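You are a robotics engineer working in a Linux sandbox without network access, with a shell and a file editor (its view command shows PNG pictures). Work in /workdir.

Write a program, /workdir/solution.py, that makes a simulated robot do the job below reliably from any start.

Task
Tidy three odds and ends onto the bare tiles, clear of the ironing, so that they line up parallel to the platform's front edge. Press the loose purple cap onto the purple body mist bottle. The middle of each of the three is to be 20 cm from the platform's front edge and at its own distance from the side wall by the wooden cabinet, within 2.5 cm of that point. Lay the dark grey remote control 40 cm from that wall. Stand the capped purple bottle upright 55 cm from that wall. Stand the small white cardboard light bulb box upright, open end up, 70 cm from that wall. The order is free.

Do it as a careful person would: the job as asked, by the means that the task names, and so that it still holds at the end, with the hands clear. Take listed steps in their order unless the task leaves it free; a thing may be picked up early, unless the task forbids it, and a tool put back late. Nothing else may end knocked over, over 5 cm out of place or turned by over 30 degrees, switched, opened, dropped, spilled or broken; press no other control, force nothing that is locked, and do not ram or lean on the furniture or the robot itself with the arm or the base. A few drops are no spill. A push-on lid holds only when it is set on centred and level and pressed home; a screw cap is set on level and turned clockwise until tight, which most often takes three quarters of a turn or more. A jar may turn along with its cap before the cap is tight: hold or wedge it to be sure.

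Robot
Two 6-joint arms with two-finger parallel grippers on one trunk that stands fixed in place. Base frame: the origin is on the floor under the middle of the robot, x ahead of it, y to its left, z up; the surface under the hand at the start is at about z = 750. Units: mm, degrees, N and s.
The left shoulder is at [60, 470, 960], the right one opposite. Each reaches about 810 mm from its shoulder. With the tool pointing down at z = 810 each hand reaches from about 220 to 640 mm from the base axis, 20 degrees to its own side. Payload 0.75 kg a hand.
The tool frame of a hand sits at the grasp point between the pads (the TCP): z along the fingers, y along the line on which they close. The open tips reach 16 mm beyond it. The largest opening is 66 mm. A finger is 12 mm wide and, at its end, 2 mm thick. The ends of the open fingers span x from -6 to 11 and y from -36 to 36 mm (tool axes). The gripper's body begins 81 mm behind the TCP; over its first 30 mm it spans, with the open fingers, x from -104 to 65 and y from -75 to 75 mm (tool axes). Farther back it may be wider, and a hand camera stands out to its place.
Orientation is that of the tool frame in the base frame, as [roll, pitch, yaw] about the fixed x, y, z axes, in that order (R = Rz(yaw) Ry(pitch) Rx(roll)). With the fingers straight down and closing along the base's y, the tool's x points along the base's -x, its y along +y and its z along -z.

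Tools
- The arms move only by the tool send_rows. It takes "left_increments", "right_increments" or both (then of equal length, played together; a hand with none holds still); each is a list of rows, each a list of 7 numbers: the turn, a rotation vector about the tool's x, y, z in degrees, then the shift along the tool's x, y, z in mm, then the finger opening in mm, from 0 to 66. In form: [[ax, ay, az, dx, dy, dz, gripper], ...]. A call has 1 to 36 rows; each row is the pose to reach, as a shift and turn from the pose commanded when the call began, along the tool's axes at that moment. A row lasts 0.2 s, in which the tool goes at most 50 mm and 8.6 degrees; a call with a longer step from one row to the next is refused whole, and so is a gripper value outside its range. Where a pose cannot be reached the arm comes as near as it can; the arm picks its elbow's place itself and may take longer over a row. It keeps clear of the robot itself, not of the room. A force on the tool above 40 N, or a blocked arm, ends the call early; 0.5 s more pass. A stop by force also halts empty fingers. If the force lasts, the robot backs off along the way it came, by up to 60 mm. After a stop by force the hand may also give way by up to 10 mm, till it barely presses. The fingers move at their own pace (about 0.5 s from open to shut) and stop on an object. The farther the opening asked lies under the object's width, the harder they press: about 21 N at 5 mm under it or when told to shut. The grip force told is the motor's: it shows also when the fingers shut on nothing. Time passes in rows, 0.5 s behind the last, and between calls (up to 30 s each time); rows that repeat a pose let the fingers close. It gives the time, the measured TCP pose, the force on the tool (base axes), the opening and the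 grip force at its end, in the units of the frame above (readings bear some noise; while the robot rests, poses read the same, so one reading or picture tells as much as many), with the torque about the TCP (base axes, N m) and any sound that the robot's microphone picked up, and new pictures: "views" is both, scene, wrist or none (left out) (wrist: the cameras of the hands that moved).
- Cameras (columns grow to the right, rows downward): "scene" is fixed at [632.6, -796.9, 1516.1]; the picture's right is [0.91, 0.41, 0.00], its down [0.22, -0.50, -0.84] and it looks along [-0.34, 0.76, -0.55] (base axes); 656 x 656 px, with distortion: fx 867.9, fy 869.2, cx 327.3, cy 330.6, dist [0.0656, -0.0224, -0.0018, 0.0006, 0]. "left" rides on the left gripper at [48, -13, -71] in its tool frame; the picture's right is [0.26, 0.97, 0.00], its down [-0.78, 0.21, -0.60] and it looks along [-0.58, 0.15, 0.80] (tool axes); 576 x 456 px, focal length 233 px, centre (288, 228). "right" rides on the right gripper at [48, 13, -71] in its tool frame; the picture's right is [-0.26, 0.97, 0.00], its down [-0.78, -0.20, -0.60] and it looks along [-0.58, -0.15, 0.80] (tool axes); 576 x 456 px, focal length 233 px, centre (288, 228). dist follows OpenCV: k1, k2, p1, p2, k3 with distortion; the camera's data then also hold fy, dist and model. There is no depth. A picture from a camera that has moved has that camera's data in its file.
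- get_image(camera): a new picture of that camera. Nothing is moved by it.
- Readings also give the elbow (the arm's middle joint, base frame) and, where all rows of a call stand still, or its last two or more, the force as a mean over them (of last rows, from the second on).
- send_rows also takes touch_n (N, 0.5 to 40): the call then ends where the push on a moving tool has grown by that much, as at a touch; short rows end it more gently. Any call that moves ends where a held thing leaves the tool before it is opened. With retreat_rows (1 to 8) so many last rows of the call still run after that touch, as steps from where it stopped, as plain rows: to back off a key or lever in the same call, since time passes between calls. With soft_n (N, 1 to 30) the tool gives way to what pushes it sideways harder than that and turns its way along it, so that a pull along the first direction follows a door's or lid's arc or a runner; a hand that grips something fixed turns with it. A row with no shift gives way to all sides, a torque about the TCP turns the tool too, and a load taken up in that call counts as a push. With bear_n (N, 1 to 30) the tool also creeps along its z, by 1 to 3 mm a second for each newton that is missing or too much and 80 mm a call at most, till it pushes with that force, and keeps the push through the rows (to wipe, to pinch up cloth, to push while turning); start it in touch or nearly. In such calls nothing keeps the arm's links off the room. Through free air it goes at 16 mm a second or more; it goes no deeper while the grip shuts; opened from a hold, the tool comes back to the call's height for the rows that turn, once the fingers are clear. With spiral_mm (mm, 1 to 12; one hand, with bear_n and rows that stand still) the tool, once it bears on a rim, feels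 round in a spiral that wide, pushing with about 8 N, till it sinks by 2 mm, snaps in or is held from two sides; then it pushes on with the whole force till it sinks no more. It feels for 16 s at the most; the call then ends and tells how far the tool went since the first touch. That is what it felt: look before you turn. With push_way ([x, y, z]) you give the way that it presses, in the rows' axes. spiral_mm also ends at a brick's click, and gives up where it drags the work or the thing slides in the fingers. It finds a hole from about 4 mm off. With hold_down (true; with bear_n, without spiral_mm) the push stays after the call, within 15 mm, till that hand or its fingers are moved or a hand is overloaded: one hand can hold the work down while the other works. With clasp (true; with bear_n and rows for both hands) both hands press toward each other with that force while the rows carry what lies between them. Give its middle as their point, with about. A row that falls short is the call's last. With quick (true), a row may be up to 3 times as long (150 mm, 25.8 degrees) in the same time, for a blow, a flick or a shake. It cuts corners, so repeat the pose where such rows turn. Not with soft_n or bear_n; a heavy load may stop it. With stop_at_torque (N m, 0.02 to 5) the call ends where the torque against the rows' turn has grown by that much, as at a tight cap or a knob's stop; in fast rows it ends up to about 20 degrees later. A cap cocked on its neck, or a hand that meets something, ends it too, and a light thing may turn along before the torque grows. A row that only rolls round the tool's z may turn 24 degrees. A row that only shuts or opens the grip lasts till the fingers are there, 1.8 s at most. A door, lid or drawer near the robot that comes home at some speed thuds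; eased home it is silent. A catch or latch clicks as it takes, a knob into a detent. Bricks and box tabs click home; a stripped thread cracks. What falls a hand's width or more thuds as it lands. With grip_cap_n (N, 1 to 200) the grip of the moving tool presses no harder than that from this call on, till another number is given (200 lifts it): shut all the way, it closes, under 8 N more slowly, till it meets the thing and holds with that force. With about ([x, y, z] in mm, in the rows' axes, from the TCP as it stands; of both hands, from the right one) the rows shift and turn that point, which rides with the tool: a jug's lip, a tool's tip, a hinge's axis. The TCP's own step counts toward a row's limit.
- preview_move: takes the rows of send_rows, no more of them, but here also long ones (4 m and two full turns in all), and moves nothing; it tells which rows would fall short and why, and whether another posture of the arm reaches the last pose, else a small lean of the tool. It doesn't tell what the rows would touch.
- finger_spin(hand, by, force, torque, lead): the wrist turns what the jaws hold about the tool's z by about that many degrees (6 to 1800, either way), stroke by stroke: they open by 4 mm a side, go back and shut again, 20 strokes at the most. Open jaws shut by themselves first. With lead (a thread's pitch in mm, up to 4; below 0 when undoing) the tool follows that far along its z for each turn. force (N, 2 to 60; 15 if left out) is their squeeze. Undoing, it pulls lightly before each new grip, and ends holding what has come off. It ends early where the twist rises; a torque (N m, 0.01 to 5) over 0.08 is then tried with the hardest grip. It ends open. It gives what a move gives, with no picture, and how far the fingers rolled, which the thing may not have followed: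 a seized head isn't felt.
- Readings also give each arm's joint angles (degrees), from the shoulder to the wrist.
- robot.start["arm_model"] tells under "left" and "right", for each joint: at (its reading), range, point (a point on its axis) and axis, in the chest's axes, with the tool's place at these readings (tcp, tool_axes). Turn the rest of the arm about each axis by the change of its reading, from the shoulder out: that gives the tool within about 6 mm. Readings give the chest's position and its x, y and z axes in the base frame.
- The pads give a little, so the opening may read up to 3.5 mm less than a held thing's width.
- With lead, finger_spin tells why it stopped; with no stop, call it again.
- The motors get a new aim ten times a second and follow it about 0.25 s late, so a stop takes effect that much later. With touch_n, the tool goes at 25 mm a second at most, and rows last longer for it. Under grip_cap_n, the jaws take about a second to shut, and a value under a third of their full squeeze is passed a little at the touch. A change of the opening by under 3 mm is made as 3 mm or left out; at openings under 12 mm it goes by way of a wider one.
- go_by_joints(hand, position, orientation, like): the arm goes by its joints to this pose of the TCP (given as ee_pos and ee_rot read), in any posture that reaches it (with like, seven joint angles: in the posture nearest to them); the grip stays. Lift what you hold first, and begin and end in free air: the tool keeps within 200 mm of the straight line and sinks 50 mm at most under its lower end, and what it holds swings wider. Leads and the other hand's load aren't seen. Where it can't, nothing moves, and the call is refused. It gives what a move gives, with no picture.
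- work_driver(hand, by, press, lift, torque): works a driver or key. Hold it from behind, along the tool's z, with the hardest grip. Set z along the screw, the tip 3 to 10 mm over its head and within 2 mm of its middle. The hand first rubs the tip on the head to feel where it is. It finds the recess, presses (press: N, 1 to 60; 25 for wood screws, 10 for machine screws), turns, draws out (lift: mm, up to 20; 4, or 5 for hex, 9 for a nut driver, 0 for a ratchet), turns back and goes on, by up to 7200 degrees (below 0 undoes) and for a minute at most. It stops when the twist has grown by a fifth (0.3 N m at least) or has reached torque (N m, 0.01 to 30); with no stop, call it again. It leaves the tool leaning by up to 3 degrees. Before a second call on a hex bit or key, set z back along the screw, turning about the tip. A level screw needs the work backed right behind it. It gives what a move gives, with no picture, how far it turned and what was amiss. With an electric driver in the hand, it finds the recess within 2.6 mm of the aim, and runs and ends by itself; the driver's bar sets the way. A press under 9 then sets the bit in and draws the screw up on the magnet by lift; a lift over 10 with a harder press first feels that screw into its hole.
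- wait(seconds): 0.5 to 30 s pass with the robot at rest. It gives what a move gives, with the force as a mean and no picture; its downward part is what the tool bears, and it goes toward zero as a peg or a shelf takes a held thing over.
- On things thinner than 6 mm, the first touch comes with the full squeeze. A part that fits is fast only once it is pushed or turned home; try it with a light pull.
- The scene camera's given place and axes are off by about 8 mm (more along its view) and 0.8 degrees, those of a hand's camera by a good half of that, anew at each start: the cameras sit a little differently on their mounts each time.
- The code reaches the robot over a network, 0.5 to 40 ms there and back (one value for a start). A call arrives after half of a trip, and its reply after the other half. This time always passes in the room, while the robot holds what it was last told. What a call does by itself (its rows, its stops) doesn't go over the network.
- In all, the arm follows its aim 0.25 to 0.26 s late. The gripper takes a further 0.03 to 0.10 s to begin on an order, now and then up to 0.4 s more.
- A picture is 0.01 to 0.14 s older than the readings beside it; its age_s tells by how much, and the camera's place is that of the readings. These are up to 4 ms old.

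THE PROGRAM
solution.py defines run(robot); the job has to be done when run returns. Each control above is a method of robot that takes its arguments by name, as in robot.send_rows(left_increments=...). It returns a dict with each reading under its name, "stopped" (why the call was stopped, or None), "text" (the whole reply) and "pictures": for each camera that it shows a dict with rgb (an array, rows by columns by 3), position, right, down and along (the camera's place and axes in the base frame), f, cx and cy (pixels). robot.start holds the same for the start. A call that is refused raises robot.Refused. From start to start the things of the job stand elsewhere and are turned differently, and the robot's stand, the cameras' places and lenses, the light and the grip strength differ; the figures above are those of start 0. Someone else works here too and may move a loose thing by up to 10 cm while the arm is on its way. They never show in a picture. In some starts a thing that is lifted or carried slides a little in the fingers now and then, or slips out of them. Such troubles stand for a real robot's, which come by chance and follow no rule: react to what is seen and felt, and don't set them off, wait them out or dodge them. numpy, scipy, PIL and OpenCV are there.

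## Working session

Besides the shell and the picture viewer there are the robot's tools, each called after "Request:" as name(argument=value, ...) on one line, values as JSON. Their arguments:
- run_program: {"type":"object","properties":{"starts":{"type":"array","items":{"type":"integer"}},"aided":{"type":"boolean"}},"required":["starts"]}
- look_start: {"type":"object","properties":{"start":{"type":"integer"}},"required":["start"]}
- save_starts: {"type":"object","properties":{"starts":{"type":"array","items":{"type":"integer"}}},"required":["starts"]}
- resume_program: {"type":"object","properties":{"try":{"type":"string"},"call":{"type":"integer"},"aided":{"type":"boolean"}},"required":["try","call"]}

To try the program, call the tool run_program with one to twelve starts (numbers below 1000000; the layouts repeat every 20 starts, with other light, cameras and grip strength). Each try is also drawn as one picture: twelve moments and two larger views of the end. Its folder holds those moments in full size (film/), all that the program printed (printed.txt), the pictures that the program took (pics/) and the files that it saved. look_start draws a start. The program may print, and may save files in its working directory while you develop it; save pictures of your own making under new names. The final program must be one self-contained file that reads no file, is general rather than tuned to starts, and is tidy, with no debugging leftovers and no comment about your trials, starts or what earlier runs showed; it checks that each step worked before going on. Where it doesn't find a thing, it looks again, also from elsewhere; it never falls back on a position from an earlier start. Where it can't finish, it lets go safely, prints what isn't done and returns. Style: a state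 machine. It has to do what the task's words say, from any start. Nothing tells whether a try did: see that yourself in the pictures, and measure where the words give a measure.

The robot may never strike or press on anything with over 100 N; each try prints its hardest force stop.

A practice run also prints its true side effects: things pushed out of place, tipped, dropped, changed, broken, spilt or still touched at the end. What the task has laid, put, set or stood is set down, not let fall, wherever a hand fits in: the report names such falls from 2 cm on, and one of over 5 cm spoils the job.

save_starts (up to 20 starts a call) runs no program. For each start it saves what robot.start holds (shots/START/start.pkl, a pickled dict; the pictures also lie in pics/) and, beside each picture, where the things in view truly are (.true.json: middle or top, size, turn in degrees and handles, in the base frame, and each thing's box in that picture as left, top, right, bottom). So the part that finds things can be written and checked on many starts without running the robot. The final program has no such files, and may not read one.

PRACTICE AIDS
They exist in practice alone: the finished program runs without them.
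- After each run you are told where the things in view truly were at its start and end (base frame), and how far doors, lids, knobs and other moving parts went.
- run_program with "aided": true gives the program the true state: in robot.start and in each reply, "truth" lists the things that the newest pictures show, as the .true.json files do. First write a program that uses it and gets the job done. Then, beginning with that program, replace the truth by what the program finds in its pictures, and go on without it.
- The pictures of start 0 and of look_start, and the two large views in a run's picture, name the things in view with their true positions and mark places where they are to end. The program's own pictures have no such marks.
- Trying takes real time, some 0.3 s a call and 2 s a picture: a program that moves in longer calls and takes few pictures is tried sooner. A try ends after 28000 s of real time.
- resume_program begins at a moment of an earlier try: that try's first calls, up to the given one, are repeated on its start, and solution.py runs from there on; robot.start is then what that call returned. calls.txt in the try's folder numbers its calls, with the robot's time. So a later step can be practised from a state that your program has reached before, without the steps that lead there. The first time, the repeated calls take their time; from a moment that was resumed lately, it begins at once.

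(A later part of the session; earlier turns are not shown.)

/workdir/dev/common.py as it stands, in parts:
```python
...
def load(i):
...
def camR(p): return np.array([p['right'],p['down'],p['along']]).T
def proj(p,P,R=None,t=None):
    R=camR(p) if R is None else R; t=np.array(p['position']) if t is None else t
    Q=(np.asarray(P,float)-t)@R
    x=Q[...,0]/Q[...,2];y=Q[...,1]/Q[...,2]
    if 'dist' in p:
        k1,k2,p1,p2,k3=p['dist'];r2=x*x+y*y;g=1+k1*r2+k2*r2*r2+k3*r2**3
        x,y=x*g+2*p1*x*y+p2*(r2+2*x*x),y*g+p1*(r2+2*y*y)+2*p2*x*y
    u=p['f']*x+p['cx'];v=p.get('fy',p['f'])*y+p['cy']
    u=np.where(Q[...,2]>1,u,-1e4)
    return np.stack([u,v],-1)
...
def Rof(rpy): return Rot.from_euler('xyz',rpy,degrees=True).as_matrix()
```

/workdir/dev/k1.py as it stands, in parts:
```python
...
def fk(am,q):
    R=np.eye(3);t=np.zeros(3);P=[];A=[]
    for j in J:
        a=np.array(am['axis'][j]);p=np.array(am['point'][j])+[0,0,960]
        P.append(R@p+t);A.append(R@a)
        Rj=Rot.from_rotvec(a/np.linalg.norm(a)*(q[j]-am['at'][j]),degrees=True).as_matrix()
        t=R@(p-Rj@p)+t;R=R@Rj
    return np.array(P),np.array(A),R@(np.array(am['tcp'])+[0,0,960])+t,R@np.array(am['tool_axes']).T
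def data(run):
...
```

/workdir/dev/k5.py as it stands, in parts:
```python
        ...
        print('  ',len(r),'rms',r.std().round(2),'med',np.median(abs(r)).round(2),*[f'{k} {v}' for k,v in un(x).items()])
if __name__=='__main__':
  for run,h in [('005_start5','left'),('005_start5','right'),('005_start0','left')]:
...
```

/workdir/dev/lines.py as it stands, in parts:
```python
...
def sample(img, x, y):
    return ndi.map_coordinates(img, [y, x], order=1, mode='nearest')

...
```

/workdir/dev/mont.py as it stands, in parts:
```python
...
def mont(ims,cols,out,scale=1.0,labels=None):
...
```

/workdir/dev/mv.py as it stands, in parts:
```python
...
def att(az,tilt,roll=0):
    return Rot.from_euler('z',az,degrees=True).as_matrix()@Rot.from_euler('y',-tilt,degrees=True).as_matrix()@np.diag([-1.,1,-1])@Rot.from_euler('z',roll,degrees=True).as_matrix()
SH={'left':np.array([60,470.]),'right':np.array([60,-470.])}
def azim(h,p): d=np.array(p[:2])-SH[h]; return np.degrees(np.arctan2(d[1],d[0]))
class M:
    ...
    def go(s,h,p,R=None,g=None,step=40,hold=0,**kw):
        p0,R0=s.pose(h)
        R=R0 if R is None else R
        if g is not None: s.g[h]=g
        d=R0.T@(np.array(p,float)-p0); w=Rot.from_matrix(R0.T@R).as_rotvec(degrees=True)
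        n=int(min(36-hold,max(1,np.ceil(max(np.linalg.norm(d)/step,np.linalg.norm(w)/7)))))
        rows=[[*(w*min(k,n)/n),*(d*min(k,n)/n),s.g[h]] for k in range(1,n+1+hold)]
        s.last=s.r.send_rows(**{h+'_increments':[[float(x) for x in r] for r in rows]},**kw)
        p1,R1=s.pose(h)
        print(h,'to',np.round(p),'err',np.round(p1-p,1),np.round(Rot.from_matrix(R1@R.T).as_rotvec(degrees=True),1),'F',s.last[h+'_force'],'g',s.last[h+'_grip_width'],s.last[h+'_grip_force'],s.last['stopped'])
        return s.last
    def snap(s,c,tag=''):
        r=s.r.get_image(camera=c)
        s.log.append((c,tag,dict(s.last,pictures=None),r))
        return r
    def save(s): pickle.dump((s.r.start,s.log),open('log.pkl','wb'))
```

```bash
cd /workdir/dev; cat > t2.py <<'EOF'
from common import *;from mont import mont
st,log=pickle.load(open('../runs/004_start0/log.pkl','rb'))
G=lambda im:(255*(im/255.)**0.55).astype(np.uint8)
pic=lambda i:log[i][3]['pictures'][log[i][0]]['rgb']
a=[cv2.resize(G(pic(0))[150:290,140:440],None,fx=3,fy=3,interpolation=cv2.INTER_CUBIC),cv2.resize(G(pic(11))[150:290,140:440],None,fx=3,fy=3,interpolation=cv2.INTER_CUBIC),
cv2.resize(G(pic(9))[100:240,140:440],None,fx=3,fy=3,interpolation=cv2.INTER_CUBIC),cv2.resize(G(pic(8))[70:210,140:440],None,fx=3,fy=3,interpolation=cv2.INTER_CUBIC),
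cv2.resize(G(pic(12))[70:210,140:440],None,fx=3,fy=3,interpolation=cv2.INTER_CUBIC),cv2.resize(G(pic(13))[15:205,90:490],(900,420),interpolation=cv2.INTER_CUBIC)]
mont(a,2,'../tmp/a.png')
EOF
python3 t2.py
```

```text
(no output)
```

View /workdir/tmp/a.png

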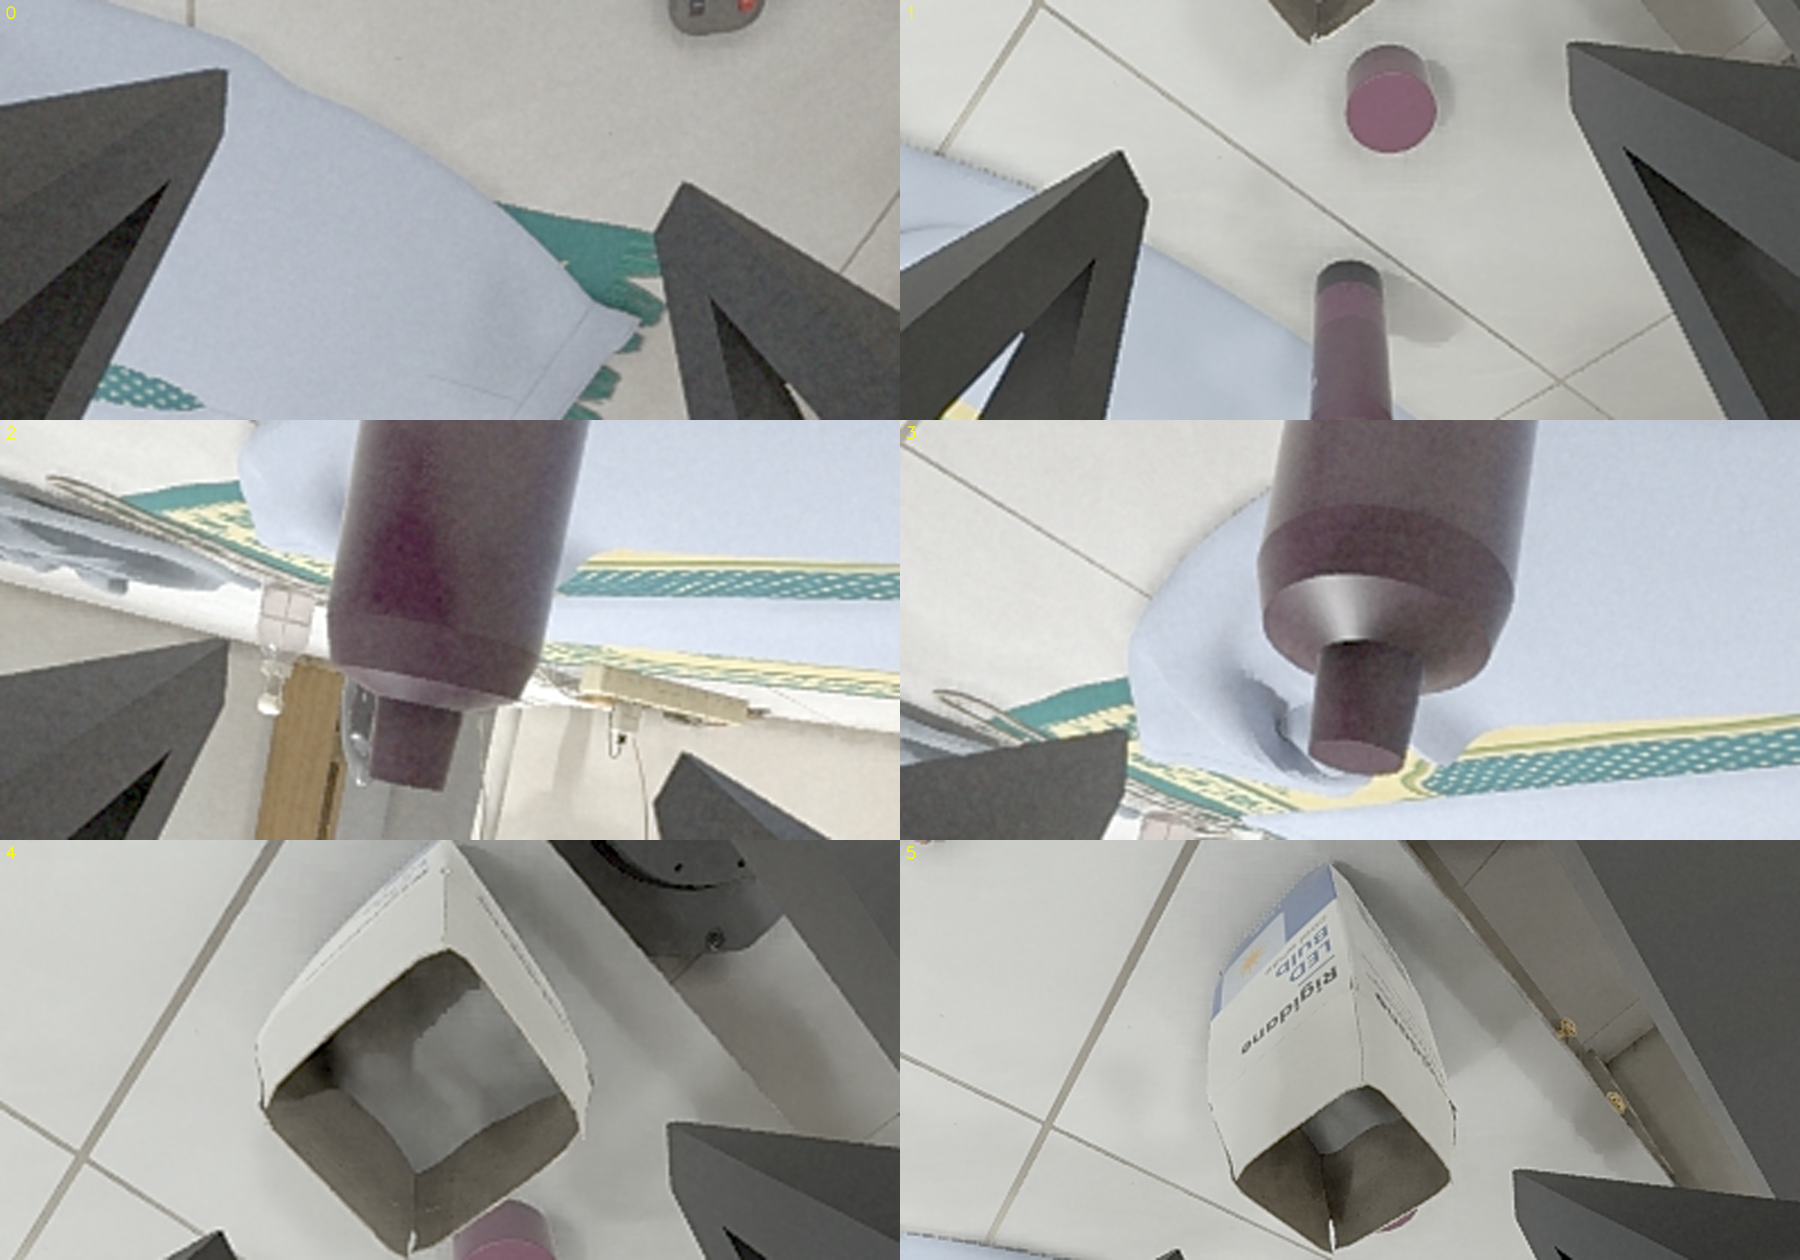

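```bash
cd /workdir/dev; cat > f1.py <<'EOF'
from common import *;from lines import sample;from mont import mont
from scipy.optimize import least_squares
from scipy import ndimage as ndi
np.set_printoptions(precision=2,suppress=True,linewidth=170)
def nominal(h):
    RS=[];CS=[]
    for i in range(20):
        s=load(i)[0];R=Rof(s[h+'_ee_rot']);p=s['pictures'][h]
        RS.append(R.T@camR(p));CS.append((p['position']-s[h+'_ee_pos'])@R)
    return Rot.from_matrix(RS).mean().as_matrix(),np.mean(CS,0)
NOM={h:nominal(h) for h in('left','right')}
print({h:(Rot.from_matrix(v[0]).as_rotvec(degrees=True),v[1]) for h,v in NOM.items()})
def model(m,g,sg):
    # outer edge far point, near corner(outer), near corner(inner), far corner, inner edge far point
    P=np.array([[m[0],m[1],-14],[m[2],m[3],m[4]],[m[2],m[8],m[4]],[m[5],m[8],m[6]],[m[7],m[8],-24]],float)
    P[:,1]=sg*(P[:,1]+g/2);return P
def pr(h,x,P):
    R=Rot.from_rotvec(x[3:],degrees=True).as_matrix()@NOM[h][0];Q=(P-NOM[h][1]-x[:3])@R
    return Q[:,:2]/Q[:,2:]*232.6+[288,228]
SEG=[(0,1,14),(2,3,6),(3,4,14)]
def pts(h,x,m,g):
    o=[];n=[]
    for sg in(-1,1):
        u=pr(h,x,model(m,g,sg))
        for a,b,k in SEG:
            t=np.linspace(0.15,0.85,k)[:,None] if k<10 else np.linspace(0.08,0.92,k)[:,None]
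            d=u[b]-u[a];d/=np.linalg.norm(d);o.append(u[a]+t*(u[b]-u[a]));n.append(np.tile(-sg*np.array([d[1],-d[0]]),(k,1)))
    return np.vstack(o),np.vstack(n)
def edges(gray,u,n,w):
    s=np.arange(-w,w+.01,0.25)
    pr_=sample(gray,u[:,:1]-.5+n[:,:1]*s,u[:,1:]-.5+n[:,1:]*s)
    d=ndi.gaussian_filter1d(pr_,3,axis=1,order=1,mode='nearest');k=np.clip(d.argmax(1),1,len(s)-2);i=np.arange(len(k))
    a,b,c=d[i,k-1],d[i,k],d[i,k+1]
    off=s[k]+0.25*np.clip(0.5*(a-c)/np.minimum(a-2*b+c,-1e-6),-1,1)
    return u+n*off[:,None],b>3
if __name__=='__main__':
    D=[]
    for i in range(20):
        s=load(i)[0]
        for h in('left','right'): D.append((h,(i,h),s[h+'_grip_width'],s['pictures'][h]['rgb']))
    st,log=pickle.load(open('../runs/004_start0/log.pkl','rb'))
    for k in(1,2): D.append(('left',(0,'left'),log[k][2]['left_grip_width'],log[k][3]['pictures']['left']['rgb']))
    m=np.array([13,12,6,2,16,-6,16,-12,0.])
    X={d[1]:np.zeros(6) for d in D};keys=list(X);sig=np.array([4,4,4,.5,.5,.5])
    G=[np.minimum(d[3].mean(2),130) for d in D]
    for it,w in enumerate([22,14,8,5,3,2]):
        E=[]
        for d,gray in zip(D,G):
            u,n=pts(d[0],X[d[1]],m,d[2]);E.append(edges(gray,u,n,w))
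        def res(z):
            o=[]
            for d,(e,ok) in zip(D,E):
                k=keys.index(d[1]);u,n=pts(d[0],z[9+6*k:15+6*k],z[:9],d[2]);o.append((((u-e)*n).sum(1)*ok))
            o=np.concatenate(o)/max(0.3,w/8)
            return np.r_[np.sign(o)*np.sqrt(4*np.log1p(o*o/4))*0.5,z[9:]/np.tile(sig,len(keys)),(z[4]+z[6]-32)/0.1,(z[2]+z[5])/0.1,z[8]/0.5]
        z=least_squares(res,np.r_[m,np.concatenate([X[k] for k in keys])],max_nfev=6).x
        m=z[:9];X={k:z[9+6*i:15+6*i] for i,k in enumerate(keys)}
        r=res(z)[:len(D)*68];print(w,m,np.median(abs(r))*2*max(.3,w/8))
    A=np.array(list(X.values()));print(A.mean(0),A.std(0))
    for k in [(0,'left'),(0,'right'),(5,'left'),(5,'right'),(14,'left'),(14,'right')]:print(k,X[k])
    ims=[]
    for d in D[:4]+D[-2:]:
        im=cv2.resize(d[3][130:330,120:460],None,fx=2,fy=2);u,n=pts(d[0],X[d[1]],m,d[2])
        for a in u: cv2.circle(im,(int(2*(a[0]-120)),int(2*(a[1]-130))),1,(255,0,0),-1)
        ims.append(im)
    mont(ims,2,'../tmp/a.png',0.8)
EOF
time python3 f1.py
```

```text
{'left': (array([-31.18, -23.98,  72.44]), array([ 47.99, -12.43, -71.  ])), 'right': (array([-25.69, -33.36, 100.8 ]), array([ 48.04,  12.62, -70.56]))}
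22 [ 13.43  12.72   5.01   1.67  20.62  -4.99  11.39 -10.48   0.37] 0.5724854999649607
14 [ 12.63  11.4    5.38   0.61  17.19  -5.36  14.83 -11.56   0.54] 0.40070183105225915
8 [ 12.46   9.79   5.52  -0.59  15.99  -5.49  16.04 -12.19   0.71] 0.26826635651121167
5 [ 12.71   8.59   5.65  -1.61  16.05  -5.62  15.99 -12.36   0.82] 0.19905623771999525
3 [ 12.99   7.95   5.53  -0.93  16.01  -5.5   16.03 -12.24   0.83] 0.1428829851639366
2 [ 13.     7.95   5.49  -0.81  16.02  -5.46  16.02 -12.18   0.75] 0.1262151822762634
[-2.44 -0.37 -2.93  0.18 -0.1   0.09] [3.17 3.03 4.34 1.26 0.38 0.34]
(0, 'left') [ 0.76 -0.23 -4.13  1.8   0.69 -0.22]
(0, 'right') [ 0.12 -1.25 -7.88 -0.86 -0.01 -0.27]
(5, 'left') [-4.75  4.18 -2.23  1.42 -0.34  0.33]
(5, 'right') [-6.38 -0.15 -6.45 -1.61 -0.5  -0.71]
(14, 'left') [ 0.69  1.11 -7.93  1.67 -0.28  0.23]
(14, 'right') [-0.67 -6.15 -0.84 -0.84  0.1   0.16]
real	1m0.328s
user	1m7.355s
sys	0m0.476s
```

View /workdir/tmp/a.png

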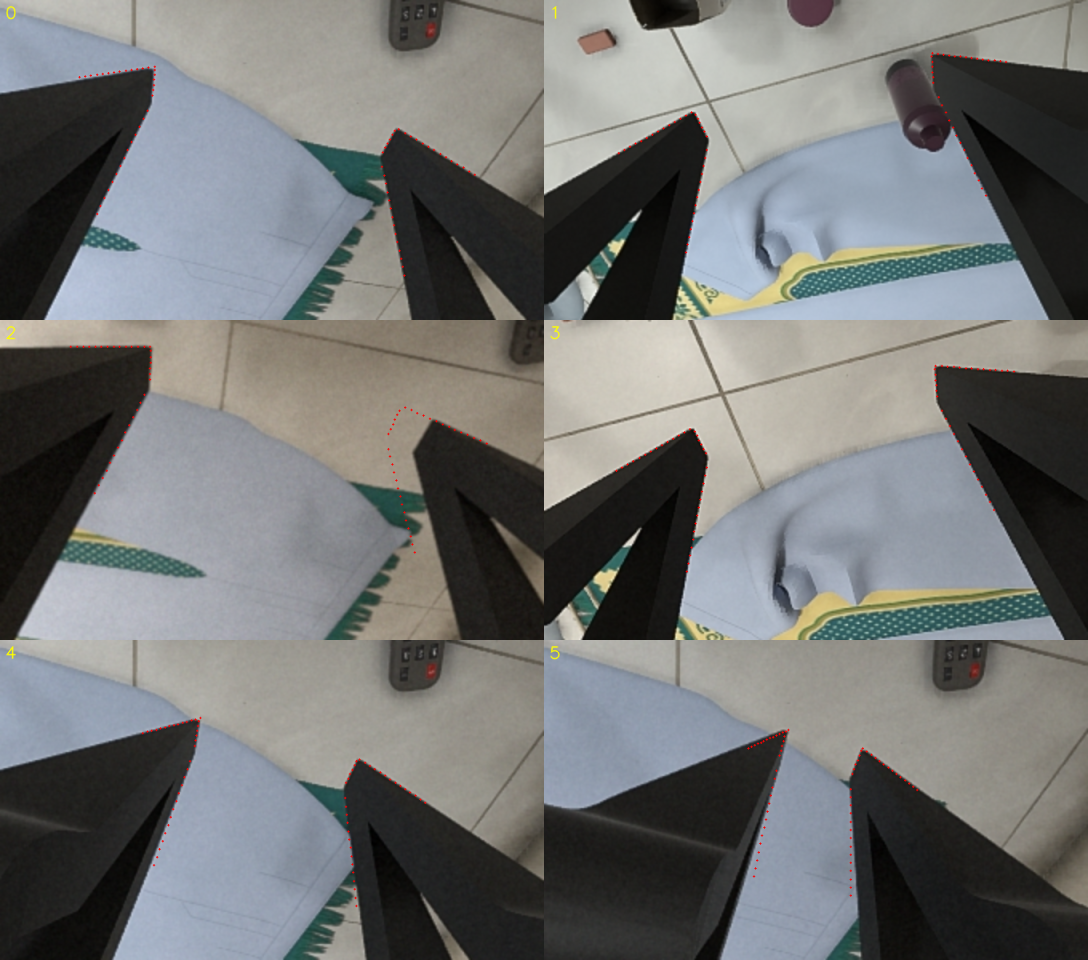

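```bash
cd /workdir; cat > dev/e3.py <<'EOF'
def run(robot):
    m=M(robot)
    m.go('left',[400,200,960],att(-20,0));m.go('right',[380,-230,1000],att(20,0))
    for g in [66,54,43,30,15]:
        row=[[0,0,0,0,0,0,g]]*3
        m.last=robot.send_rows(left_increments=row,right_increments=row)
        m.snap('left');m.snap('right')
    m.save()
EOF
cat dev/mv.py dev/e3.py | sed 's/^        print(h,/        if s.last["stopped"]: print(h,/' > solution.py
```

```text
(no output)
```

Request:
run_program(starts=[0,5,14,1], aided=true)

```text
start 0: the program ran to its end; ended at 10 s after 17 calls; force stops 0; side effects: none; picture: runs/006_start0/film.png
truly, at the start (base frame, mm): body mist bottle middle [432.0, 27.0, 818.0], turned 69.0 degrees; remote control middle [374.0, 424.0, 759.0], turned -70.0 degrees; tiled platform top [770.0, -70.0, 750.0], turned -90.0 degrees; light bulb box middle [262.0, -140.0, 809.0], turned 170.0 degrees; body mist cap middle [320.0, -50.0, 766.0], turned -90.0 degrees; pink eraser middle [300.0, -280.0, 755.0], turned -90.0 degrees
truly, at the end (base frame, mm): body mist bottle middle [432.0, 27.0, 818.0], turned 69.0 degrees; remote control middle [374.0, 424.0, 759.0], turned -70.0 degrees; light bulb box middle [262.0, -140.0, 809.0], turned 170.0 degrees; pink eraser middle [300.0, -280.0, 755.0], turned -90.0 degrees; body mist cap middle [320.0, -50.0, 766.0], turned -90.0 degrees

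start 5: the program ran to its end; ended at 10 s after 17 calls; force stops 0; side effects: none; picture: runs/006_start5/film.png
truly, at the start (base frame, mm): body mist bottle middle [319.0, 88.0, 818.0], turned -137.0 degrees; remote control middle [274.0, 343.0, 759.0], turned -70.0 degrees; tiled platform top [770.0, -20.0, 750.0], turned -90.0 degrees; light bulb box middle [408.0, -188.0, 809.0], turned -19.0 degrees; body mist cap middle [320.0, 0.0, 766.0], turned -90.0 degrees; pink eraser middle [300.0, -230.0, 755.0], turned -90.0 degrees
truly, at the end (base frame, mm): body mist bottle middle [319.0, 88.0, 818.0], turned -137.0 degrees; remote control middle [274.0, 343.0, 759.0], turned -70.0 degrees; light bulb box middle [408.0, -188.0, 809.0], turned -19.0 degrees; pink eraser middle [300.0, -230.0, 755.0], turned -90.0 degrees; body mist cap middle [320.0, 0.0, 766.0], turned -90.0 degrees

start 14: the program ran to its end; ended at 10 s after 17 calls; force stops 0; side effects: none; picture: runs/006_start14/film.png
truly, at the start (base frame, mm): body mist bottle middle [485.0, -24.0, 818.0], turned -27.0 degrees; remote control middle [443.0, 337.0, 759.0], turned -70.0 degrees; tiled platform top [820.0, -70.0, 750.0], turned -90.0 degrees; light bulb box middle [478.0, -131.0, 809.0], turned -7.0 degrees; body mist cap middle [370.0, -50.0, 766.0], turned -90.0 degrees; pink eraser middle [350.0, -280.0, 755.0], turned -90.0 degrees
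truly, at the end (base frame, mm): body mist bottle middle [485.0, -24.0, 818.0], turned -27.0 degrees; remote control middle [443.0, 337.0, 759.0], turned -70.0 degrees; tiled platform top [820.0, -70.0, 750.0], turned -90.0 degrees; light bulb box middle [478.0, -131.0, 809.0], turned -7.0 degrees; pink eraser middle [350.0, -280.0, 755.0], turned -90.0 degrees; body mist cap middle [370.0, -50.0, 766.0], turned -90.0 degrees

start 1: the program ran to its end; ended at 9 s after 17 calls; force stops 0; side effects: none; picture: runs/006_start1/film.png
truly, at the start (base frame, mm): body mist bottle middle [480.0, 33.0, 819.0], turned -4.0 degrees; remote control middle [310.0, 486.0, 759.0], turned -70.0 degrees; tiled platform top [770.0, -70.0, 750.0], turned -90.0 degrees; light bulb box middle [285.0, -168.0, 809.0], turned -167.0 degrees; body mist cap middle [320.0, -50.0, 766.0], turned -90.0 degrees; pink eraser middle [300.0, -280.0, 755.0], turned -90.0 degrees
truly, at the end (base frame, mm): body mist bottle middle [480.0, 33.0, 819.0], turned -4.0 degrees; remote control middle [310.0, 486.0, 759.0], turned -70.0 degrees; light bulb box middle [285.0, -168.0, 809.0], turned -167.0 degrees; pink eraser middle [300.0, -280.0, 755.0], turned -90.0 degrees; body mist cap middle [320.0, -50.0, 766.0], turned -90.0 degrees
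```

```bash
cd /workdir/dev; cat > f2.py <<'EOF'
from common import *;from lines import sample;from mont import mont
from f1 import NOM,pr,edges
from scipy.optimize import least_squares
from scipy import ndimage as ndi
def outline(rgb,h):
    gray=np.minimum(rgb.mean(2),130)
    lab,n=ndi.label(ndi.binary_opening(ndi.gaussian_filter(gray,.7)<78,iterations=1)[:330])
    out={}
    for sg,seed in((-1,(285,170 if h=='left' else 160)),(1,(285,410 if h=='left' else 410))):
        ids=lab[seed[0]-25:seed[0]+25,seed[1]-50:seed[1]+50];k=np.bincount(ids[ids>0]).argmax()
        c=max(cv2.findContours((lab==k).astype(np.uint8),cv2.RETR_EXTERNAL,cv2.CHAIN_APPROX_NONE)[0],key=len)[:,0]+.5
        score=-sg*c[:,0]*0.9-c[:,1]-1e3*(abs(c[:,0]-288)>130)
        i=score.argmax();c=np.roll(c,-i,0)
        if sg>0:c=np.roll(c[::-1],1,0)
        d=np.linalg.norm(c-c[0],axis=1);n=np.arange(len(c))
        segs=[c[(n<100)&(d>6)&(d<45)],c[(n>len(c)-40)&(d>4)&(d<12)],c[(n>len(c)-140)&(d>28)&(d<90)]]
        L=[]
        for s in segs:
            if len(s)<4: L=None;break
            a=np.linalg.svd(s-s.mean(0))[2];nn=a[1]
            if sample(gray,*(s+3*nn).T).mean()<sample(gray,*(s-3*nn).T).mean():nn=-nn
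            e,ok=edges(gray,s,np.tile(nn,(len(s),1)),2.5);e=e[ok]
            if len(e)<4: L=None;break
            a=np.linalg.svd(e-e.mean(0))[2];t=(e-e.mean(0))@a[0]
            if ((e-e.mean(0))@a[1]).std()>0.35:L=None;break
            L.append(e.mean(0)+np.array([t.min(),t.max()])[:,None]*a[0])
        if L: out[sg]=L
    return out
D=[]
for i in range(20):
    s=load(i)[0]
    for h in('left','right'): D.append((h,(i,h),s[h+'_grip_width'],outline(s['pictures'][h]['rgb'],h)))
for i in(0,5,14,1):
    st,log=pickle.load(open(f'../runs/006_start{i}/log.pkl','rb'))
    for h,_,rd,r in log: D.append((h,(i,h),rd[h+'_grip_width'],outline(r['pictures'][h]['rgb'],h)))
print([len(d[3]) for d in D])
keys=sorted({d[1] for d in D if len(d[3])==2});D=[d for d in D if d[1] in keys]
sig=np.array([4,4,4,.5,.5,.5])
def lines3(m,g,sg):
    P=np.array([[[m[0],m[1],-10],[m[2],m[3],16]],[[6,m[4],m[5]],[-6,m[6],m[7]]],[[m[8],m[9],16],[m[10],m[11],-24]]],float)
    P[...,1]=sg*(P[...,1]+g/2*m[12]);return P
m0=np.array([12,8,6,1,0,16,0,16,-6,0,-12,1,1.]);ms=np.array([9,9,2,2,.7,.3,.7,.5,1,1,9,9,.02])
def res(z,full=True):
    o=[]
    for h,k,g,L in D:
        x=z[13+6*keys.index(k):][:6]
        for sg,ls in L.items():
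            U=pr(h,x,lines3(z[:13],g,sg).reshape(-1,3)).reshape(3,2,2)
            for u,e in zip(U,ls):
                d=u[1]-u[0];o.append((e-u[0])@[d[1],-d[0]]/np.linalg.norm(d))
    o=np.concatenate(o)
    if not full:return o
    o=o/0.3
    return np.r_[np.sign(o)*np.sqrt(9*np.log1p(o*o/9)),z[13:]/np.tile(sig,len(keys)),(z[:13]-m0)/ms]
z=least_squares(res,np.r_[m0,np.zeros(6*len(keys))],max_nfev=25).x
r=res(z,False);print(z[:13],r.std(),np.median(abs(r)));print(np.median(abs(r.reshape(-1,6)),0))
X={k:z[13+6*i:19+6*i] for i,k in enumerate(keys)}
for h in('left','right'):A=np.array([v for k,v in X.items() if k[1]==h]);print(len(A),A.mean(0),A.std(0))
for k in [(0,'left'),(0,'right'),(5,'left'),(5,'right'),(14,'left'),(14,'right')]:print(k,X[k])
EOF
time python3 f2.py
```

```text
{'left': (array([-31.18, -23.98,  72.44]), array([ 47.99, -12.43, -71.  ])), 'right': (array([-25.69, -33.36, 100.8 ]), array([ 48.04,  12.62, -70.56]))}
[1, 1, 1, 1, 1, 0, 1, 2, 2, 1, 1, 1, 2, 0, 2, 1, 1, 0, 1, 2, 1, 0, 1, 1, 1, 2, 1, 0, 2, 1, 0, 0, 1, 0, 1, 0, 0, 0, 1, 1, 2, 1, 2, 1, 2, 2, 2, 2, 2, 2, 2, 0, 2, 1, 2, 1, 2, 0, 2, 0, 2, 0, 2, 0, 2, 1, 2, 1, 2, 2, 2, 1, 2, 2, 2, 2, 2, 2, 2, 1]
[ 10.66  13.19   5.36   1.86   0.18  16.15  -0.01  15.87  -4.15  -0.02 -18.8    4.1    1.  ] 0.14763100199358092 0.10155739043264105
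[0.08 0.06 0.11 0.1  0.12 0.13]
7 [-1.39 -2.22 -0.94  0.08 -0.11 -0.15] [4.98 1.89 5.27 0.14 0.24 0.2 ]
6 [-2.53 -2.07 -0.31  0.22  0.02  0.23] [2.02 2.01 4.07 0.25 0.27 0.27]
(0, 'left') [ 1.97 -2.98 -0.25  0.03 -0.17 -0.35]
(0, 'right') [ 0.01  1.12 -5.43  0.53  0.01 -0.08]
(5, 'left') [-5.26  1.91 -0.2   0.15 -0.11  0.01]Traceback (most recent call last):
  File "/workdir/dev/f2.py", line 59, in <module>
    for k in [(0,'left'),(0,'right'),(5,'left'),(5,'right'),(14,'left'),(14,'right')]:print(k,X[k])
                                                                                              ~^^^
KeyError: (5, 'right')

real	0m6.607s
user	0m8.594s
sys	0m0.241s
```

```bash
cd /workdir/dev; cat > d1.py <<'EOF'
from k1 import *
from mv import att,azim,SH
np.set_printoptions(precision=2,suppress=True,linewidth=170)
def jac(P,A,t): return np.vstack([np.cross(A,t-P).T,A.T])
def ik(am,q,p,R):
    q=np.array(q,float)
    for _ in range(20):
        P,A,t,Rt=fk(am,q);q[J]+=np.degrees(np.linalg.solve(jac(P,A,t),np.r_[p-t,Rot.from_matrix(R@Rt.T).as_rotvec()]))
    return q
for run in ['005_start0','005_start5','005_start14']:
  st,D=data(run);rng=np.random.default_rng(1)
  for h,sg in (('left',-1),('right',1)):
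    DD=[d for d in D if d['h']==h];am=st['arm_model'][h]
    pm,Rm=np.array(st[h+'_ee_pos']),Rof(st[h+'_ee_rot']);pc,Rc=pm,Rm;qp=np.array(st[h+'_joint angles'])
    def step(p,R):
        global pc,Rc
        pc=pc+Rc@Rm.T@(p-pm);Rc=Rc@Rm.T@R
    if h=='right':
        step(np.array([280,-400,1080.]),att(15,0));rd=D[0]['rd'];pm,Rm=np.array(rd[h+'_ee_pos']),Rof(rd[h+'_ee_rot']);qp=np.array(rd[h+'_joint angles'])
    E=[];TA=[];DQ=[]
    for d in DD:
        while True:
            p=np.array([rng.uniform(280,500),-sg*rng.uniform(-80,400),rng.uniform(940,1060)])
            t=rng.uniform(-25,40);roll=rng.uniform(-50,50)
            az=azim(h,p)+rng.uniform(-25,25);R=att(az,t,roll);w=p-200*R[:,2]-np.r_[SH[h],960]
            if 330<np.linalg.norm(w)<570 and (w[0]+60)>200: break
        step(p,R);rd=d['rd'];pm,Rm=np.array(rd[h+'_ee_pos']),Rof(rd[h+'_ee_rot']);q=np.array(rd[h+'_joint angles'])
        qc=ik(am,q,pc,Rc);P,A,t,_=fk(am,q)
        Jm=jac(P,A,t);Jm[:3]/=1000
        E.append((qc-q)[J]);TA.append(Jm.T@np.r_[rd[h+'_force'],rd[h+'_torque']]);DQ.append((q-qp)[J]);qp=q
    E,TA,DQ=map(np.array,(E,TA,DQ))
    print(run,h)
    if run=='005_start5' and h=='left':
        for e,t,d in list(zip(E,TA,DQ))[:14]:print(e,t,np.round(d))
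    for j in range(6):
        a=np.polyfit(TA[:,j],E[:,j],1);big=abs(DQ[:,j])>6;b=np.polyfit(np.sign(DQ[big,j]),E[big,j],1)
        print('  j',j,'deg/Nm',a,(E[:,j]-np.polyval(a,TA[:,j])).std().round(2),'band',b,(E[big,j]-np.polyval(b,np.sign(DQ[big,j]))).std().round(2),'|tau|',np.median(abs(TA[:,j])).round(2))
EOF
python3 d1.py
```

```text
005_start0 left
  j 0 deg/Nm [ 0.03 -0.14] 0.2 band [ 0.09 -0.16] 0.18 |tau| 0.26
  j 1 deg/Nm [ 0.35 -0.49] 0.72 band [ 0.91 -0.14] 0.33 |tau| 1.74
  j 2 deg/Nm [-0.13 -0.12] 0.33 band [ 0.77 -0.34] 0.33 |tau| 5.54
  j 3 deg/Nm [-0.55  0.54] 0.4 band [0.15 0.66] 0.37 |tau| 0.14
  j 4 deg/Nm [ 0.03 -0.04] 0.38 band [0.38 0.05] 0.21 |tau| 3.38
  j 5 deg/Nm [-1.22 -0.16] 0.47 band [ 0.39 -0.09] 0.26 |tau| 0.04
005_start0 right
  j 0 deg/Nm [-0.17  0.27] 0.18 band [0.17 0.26] 0.13 |tau| 0.39
  j 1 deg/Nm [ 0.08 -0.45] 0.9 band [ 0.95 -0.63] 0.21 |tau| 0.82
  j 2 deg/Nm [-0.08  0.32] 0.25 band [0.31 0.29] 0.26 |tau| 4.5
  j 3 deg/Nm [-0.31 -0.51] 0.42 band [ 0.18 -0.54] 0.36 |tau| 0.1
  j 4 deg/Nm [-0.01 -0.05] 0.34 band [ 0.24 -0.05] 0.27 |tau| 2.69
  j 5 deg/Nm [-1.8   0.43] 0.48 band [0.41 0.42] 0.29 |tau| 0.03
005_start5 left
[-0.05 -1.09  0.69 -0.15 -0.81  0.22] [ 0.29  0.02 -4.49  0.11 -2.7  -0.01] [ -2.  -4.  25.   0. -25.  -1.]
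[-0.15  0.93 -1.24  0.03  0.68  0.28] [ 0.38  2.49  5.99 -0.1   3.81 -0.02] [ -6.  30. -50.   2.  28.  25.]
[ 0.07  0.1   0.12  0.3  -0.97 -0.18] [-1.05  1.12  4.7   0.08  4.39  0.02] [ 35.   8. -11. -13. -24. -42.]
[-0.29 -1.8   0.8   0.42  0.24 -0.31] [-0.63  0.14 -5.18 -0.17 -4.17  0.08] [ -9. -16.  31.  16.  27. -14.]
[-0.17  0.59 -0.61  0.89 -0.64 -0.77] [-0.39  1.87  5.9  -0.23  4.28 -0.04] [ 13.   1. -12.  -4. -40. -40.]
[-0.36 -1.07  0.45  0.43 -0.02 -0.02] [-0.01  0.42 -4.23 -0.   -2.48 -0.04] [-21. -39.  55.   2. -22.  70.]
[ 0.04  0.49 -0.61 -0.87  0.4  -0.17] [0.51 1.37 5.51 0.4  3.26 0.02] [-24.  36. -49.  -3.  58. -72.]
[ 0.24 -1.09  0.53 -0.04 -0.46  0.05] [-0.43 -0.03 -4.25 -0.05 -2.4   0.06] [ 26. -29.  47.   2. -46.  19.]
[-0.14  1.04 -1.3  -0.36  0.78  0.17] [ 0.02  1.67  5.2   0.09  3.74 -0.01] [-12.  37. -64.  -2.  48.   2.]
[-0.15 -1.47  0.58 -0.27 -0.18  0.2 ] [ 0.07 -0.2  -5.01 -0.06 -3.2  -0.02] [ -8. -18.  31.  -0. -12.  18.]
[ 0.24 -0.93  0.41 -0.61 -0.65  0.22] [ 0.17 -0.78 -4.67 -0.23 -2.75  0.05] [  3.  -1.   1. -11. -24.  20.]
[-0.01  0.68 -0.5   0.3   0.09 -0.42] [ 0.33  1.98  6.19 -0.03  3.55 -0.06] [ 13.  14.  -8.  13.   8. -10.]
[-0.4  -1.47  0.68  0.38 -0.27 -0.33] [-0.13  0.05 -4.33  0.19 -2.38 -0.08] [-16. -27.  37.  12. -24. -42.]
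[ 0.17  0.78 -0.89 -0.33  0.18  0.46] [-0.63  1.3   5.5   0.22  3.22  0.08] [ 19.  26. -37. -22.   2.  88.]
  j 0 deg/Nm [-0.12 -0.1 ] 0.19 band [ 0.14 -0.09] 0.15 |tau| 0.36
  j 1 deg/Nm [ 0.53 -0.75] 0.77 band [ 0.96 -0.29] 0.32 |tau| 1.27
  j 2 deg/Nm [-0.13 -0.04] 0.27 band [ 0.59 -0.22] 0.42 |tau| 5.1
  j 3 deg/Nm [-0.87  0.12] 0.42 band [0.17 0.22] 0.4 |tau| 0.13
  j 4 deg/Nm [ 0.04 -0.01] 0.47 band [0.46 0.06] 0.27 |tau| 3.21
  j 5 deg/Nm [ 2.79 -0.23] 0.38 band [ 0.32 -0.18] 0.26 |tau| 0.03
005_start5 right
  j 0 deg/Nm [-0.19  0.22] 0.15 band [0.13 0.22] 0.12 |tau| 0.36
  j 1 deg/Nm [ 0.15 -0.35] 0.85 band [ 0.92 -0.49] 0.2 |tau| 1.01
  j 2 deg/Nm [-0.09  0.26] 0.24 band [0.31 0.22] 0.29 |tau| 4.33
  j 3 deg/Nm [-0.63 -0.55] 0.45 band [ 0.14 -0.64] 0.39 |tau| 0.11
  j 4 deg/Nm [ 0.02 -0.  ] 0.34 band [ 0.21 -0.  ] 0.27 |tau| 2.41
  j 5 deg/Nm [-0.44  0.4 ] 0.46 band [0.35 0.39] 0.31 |tau| 0.04
005_start14 left
  j 0 deg/Nm [-0.22 -0.05] 0.18 band [ 0.17 -0.03] 0.13 |tau| 0.31
  j 1 deg/Nm [ 0.37 -0.55] 0.82 band [ 0.92 -0.31] 0.27 |tau| 1.03
  j 2 deg/Nm [-0.12  0.07] 0.24 band [ 0.53 -0.07] 0.33 |tau| 4.48
  j 3 deg/Nm [-0.56  0.2 ] 0.34 band [0.14 0.25] 0.3 |tau| 0.17
  j 4 deg/Nm [ 0.04 -0.13] 0.38 band [ 0.37 -0.09] 0.19 |tau| 2.83
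  j 5 deg/Nm [-0.55 -0.03] 0.38 band [0.35 0.03] 0.16 |tau| 0.03
005_start14 right
  j 0 deg/Nm [-0.3   0.21] 0.16 band [0.23 0.24] 0.12 |tau| 0.45
  j 1 deg/Nm [ 0.09 -0.35] 0.91 band [ 0.97 -0.51] 0.24 |tau| 1.1
  j 2 deg/Nm [-0.09  0.24] 0.31 band [0.42 0.19] 0.3 |tau| 4.67
  j 3 deg/Nm [-0.83 -0.71] 0.36 band [ 0.08 -0.74] 0.3 |tau| 0.15
  j 4 deg/Nm [ 0.03 -0.05] 0.44 band [ 0.37 -0.01] 0.27 |tau| 2.6
  j 5 deg/Nm [-4.16  0.47] 0.42 band [0.35 0.44] 0.3 |tau| 0.03
```

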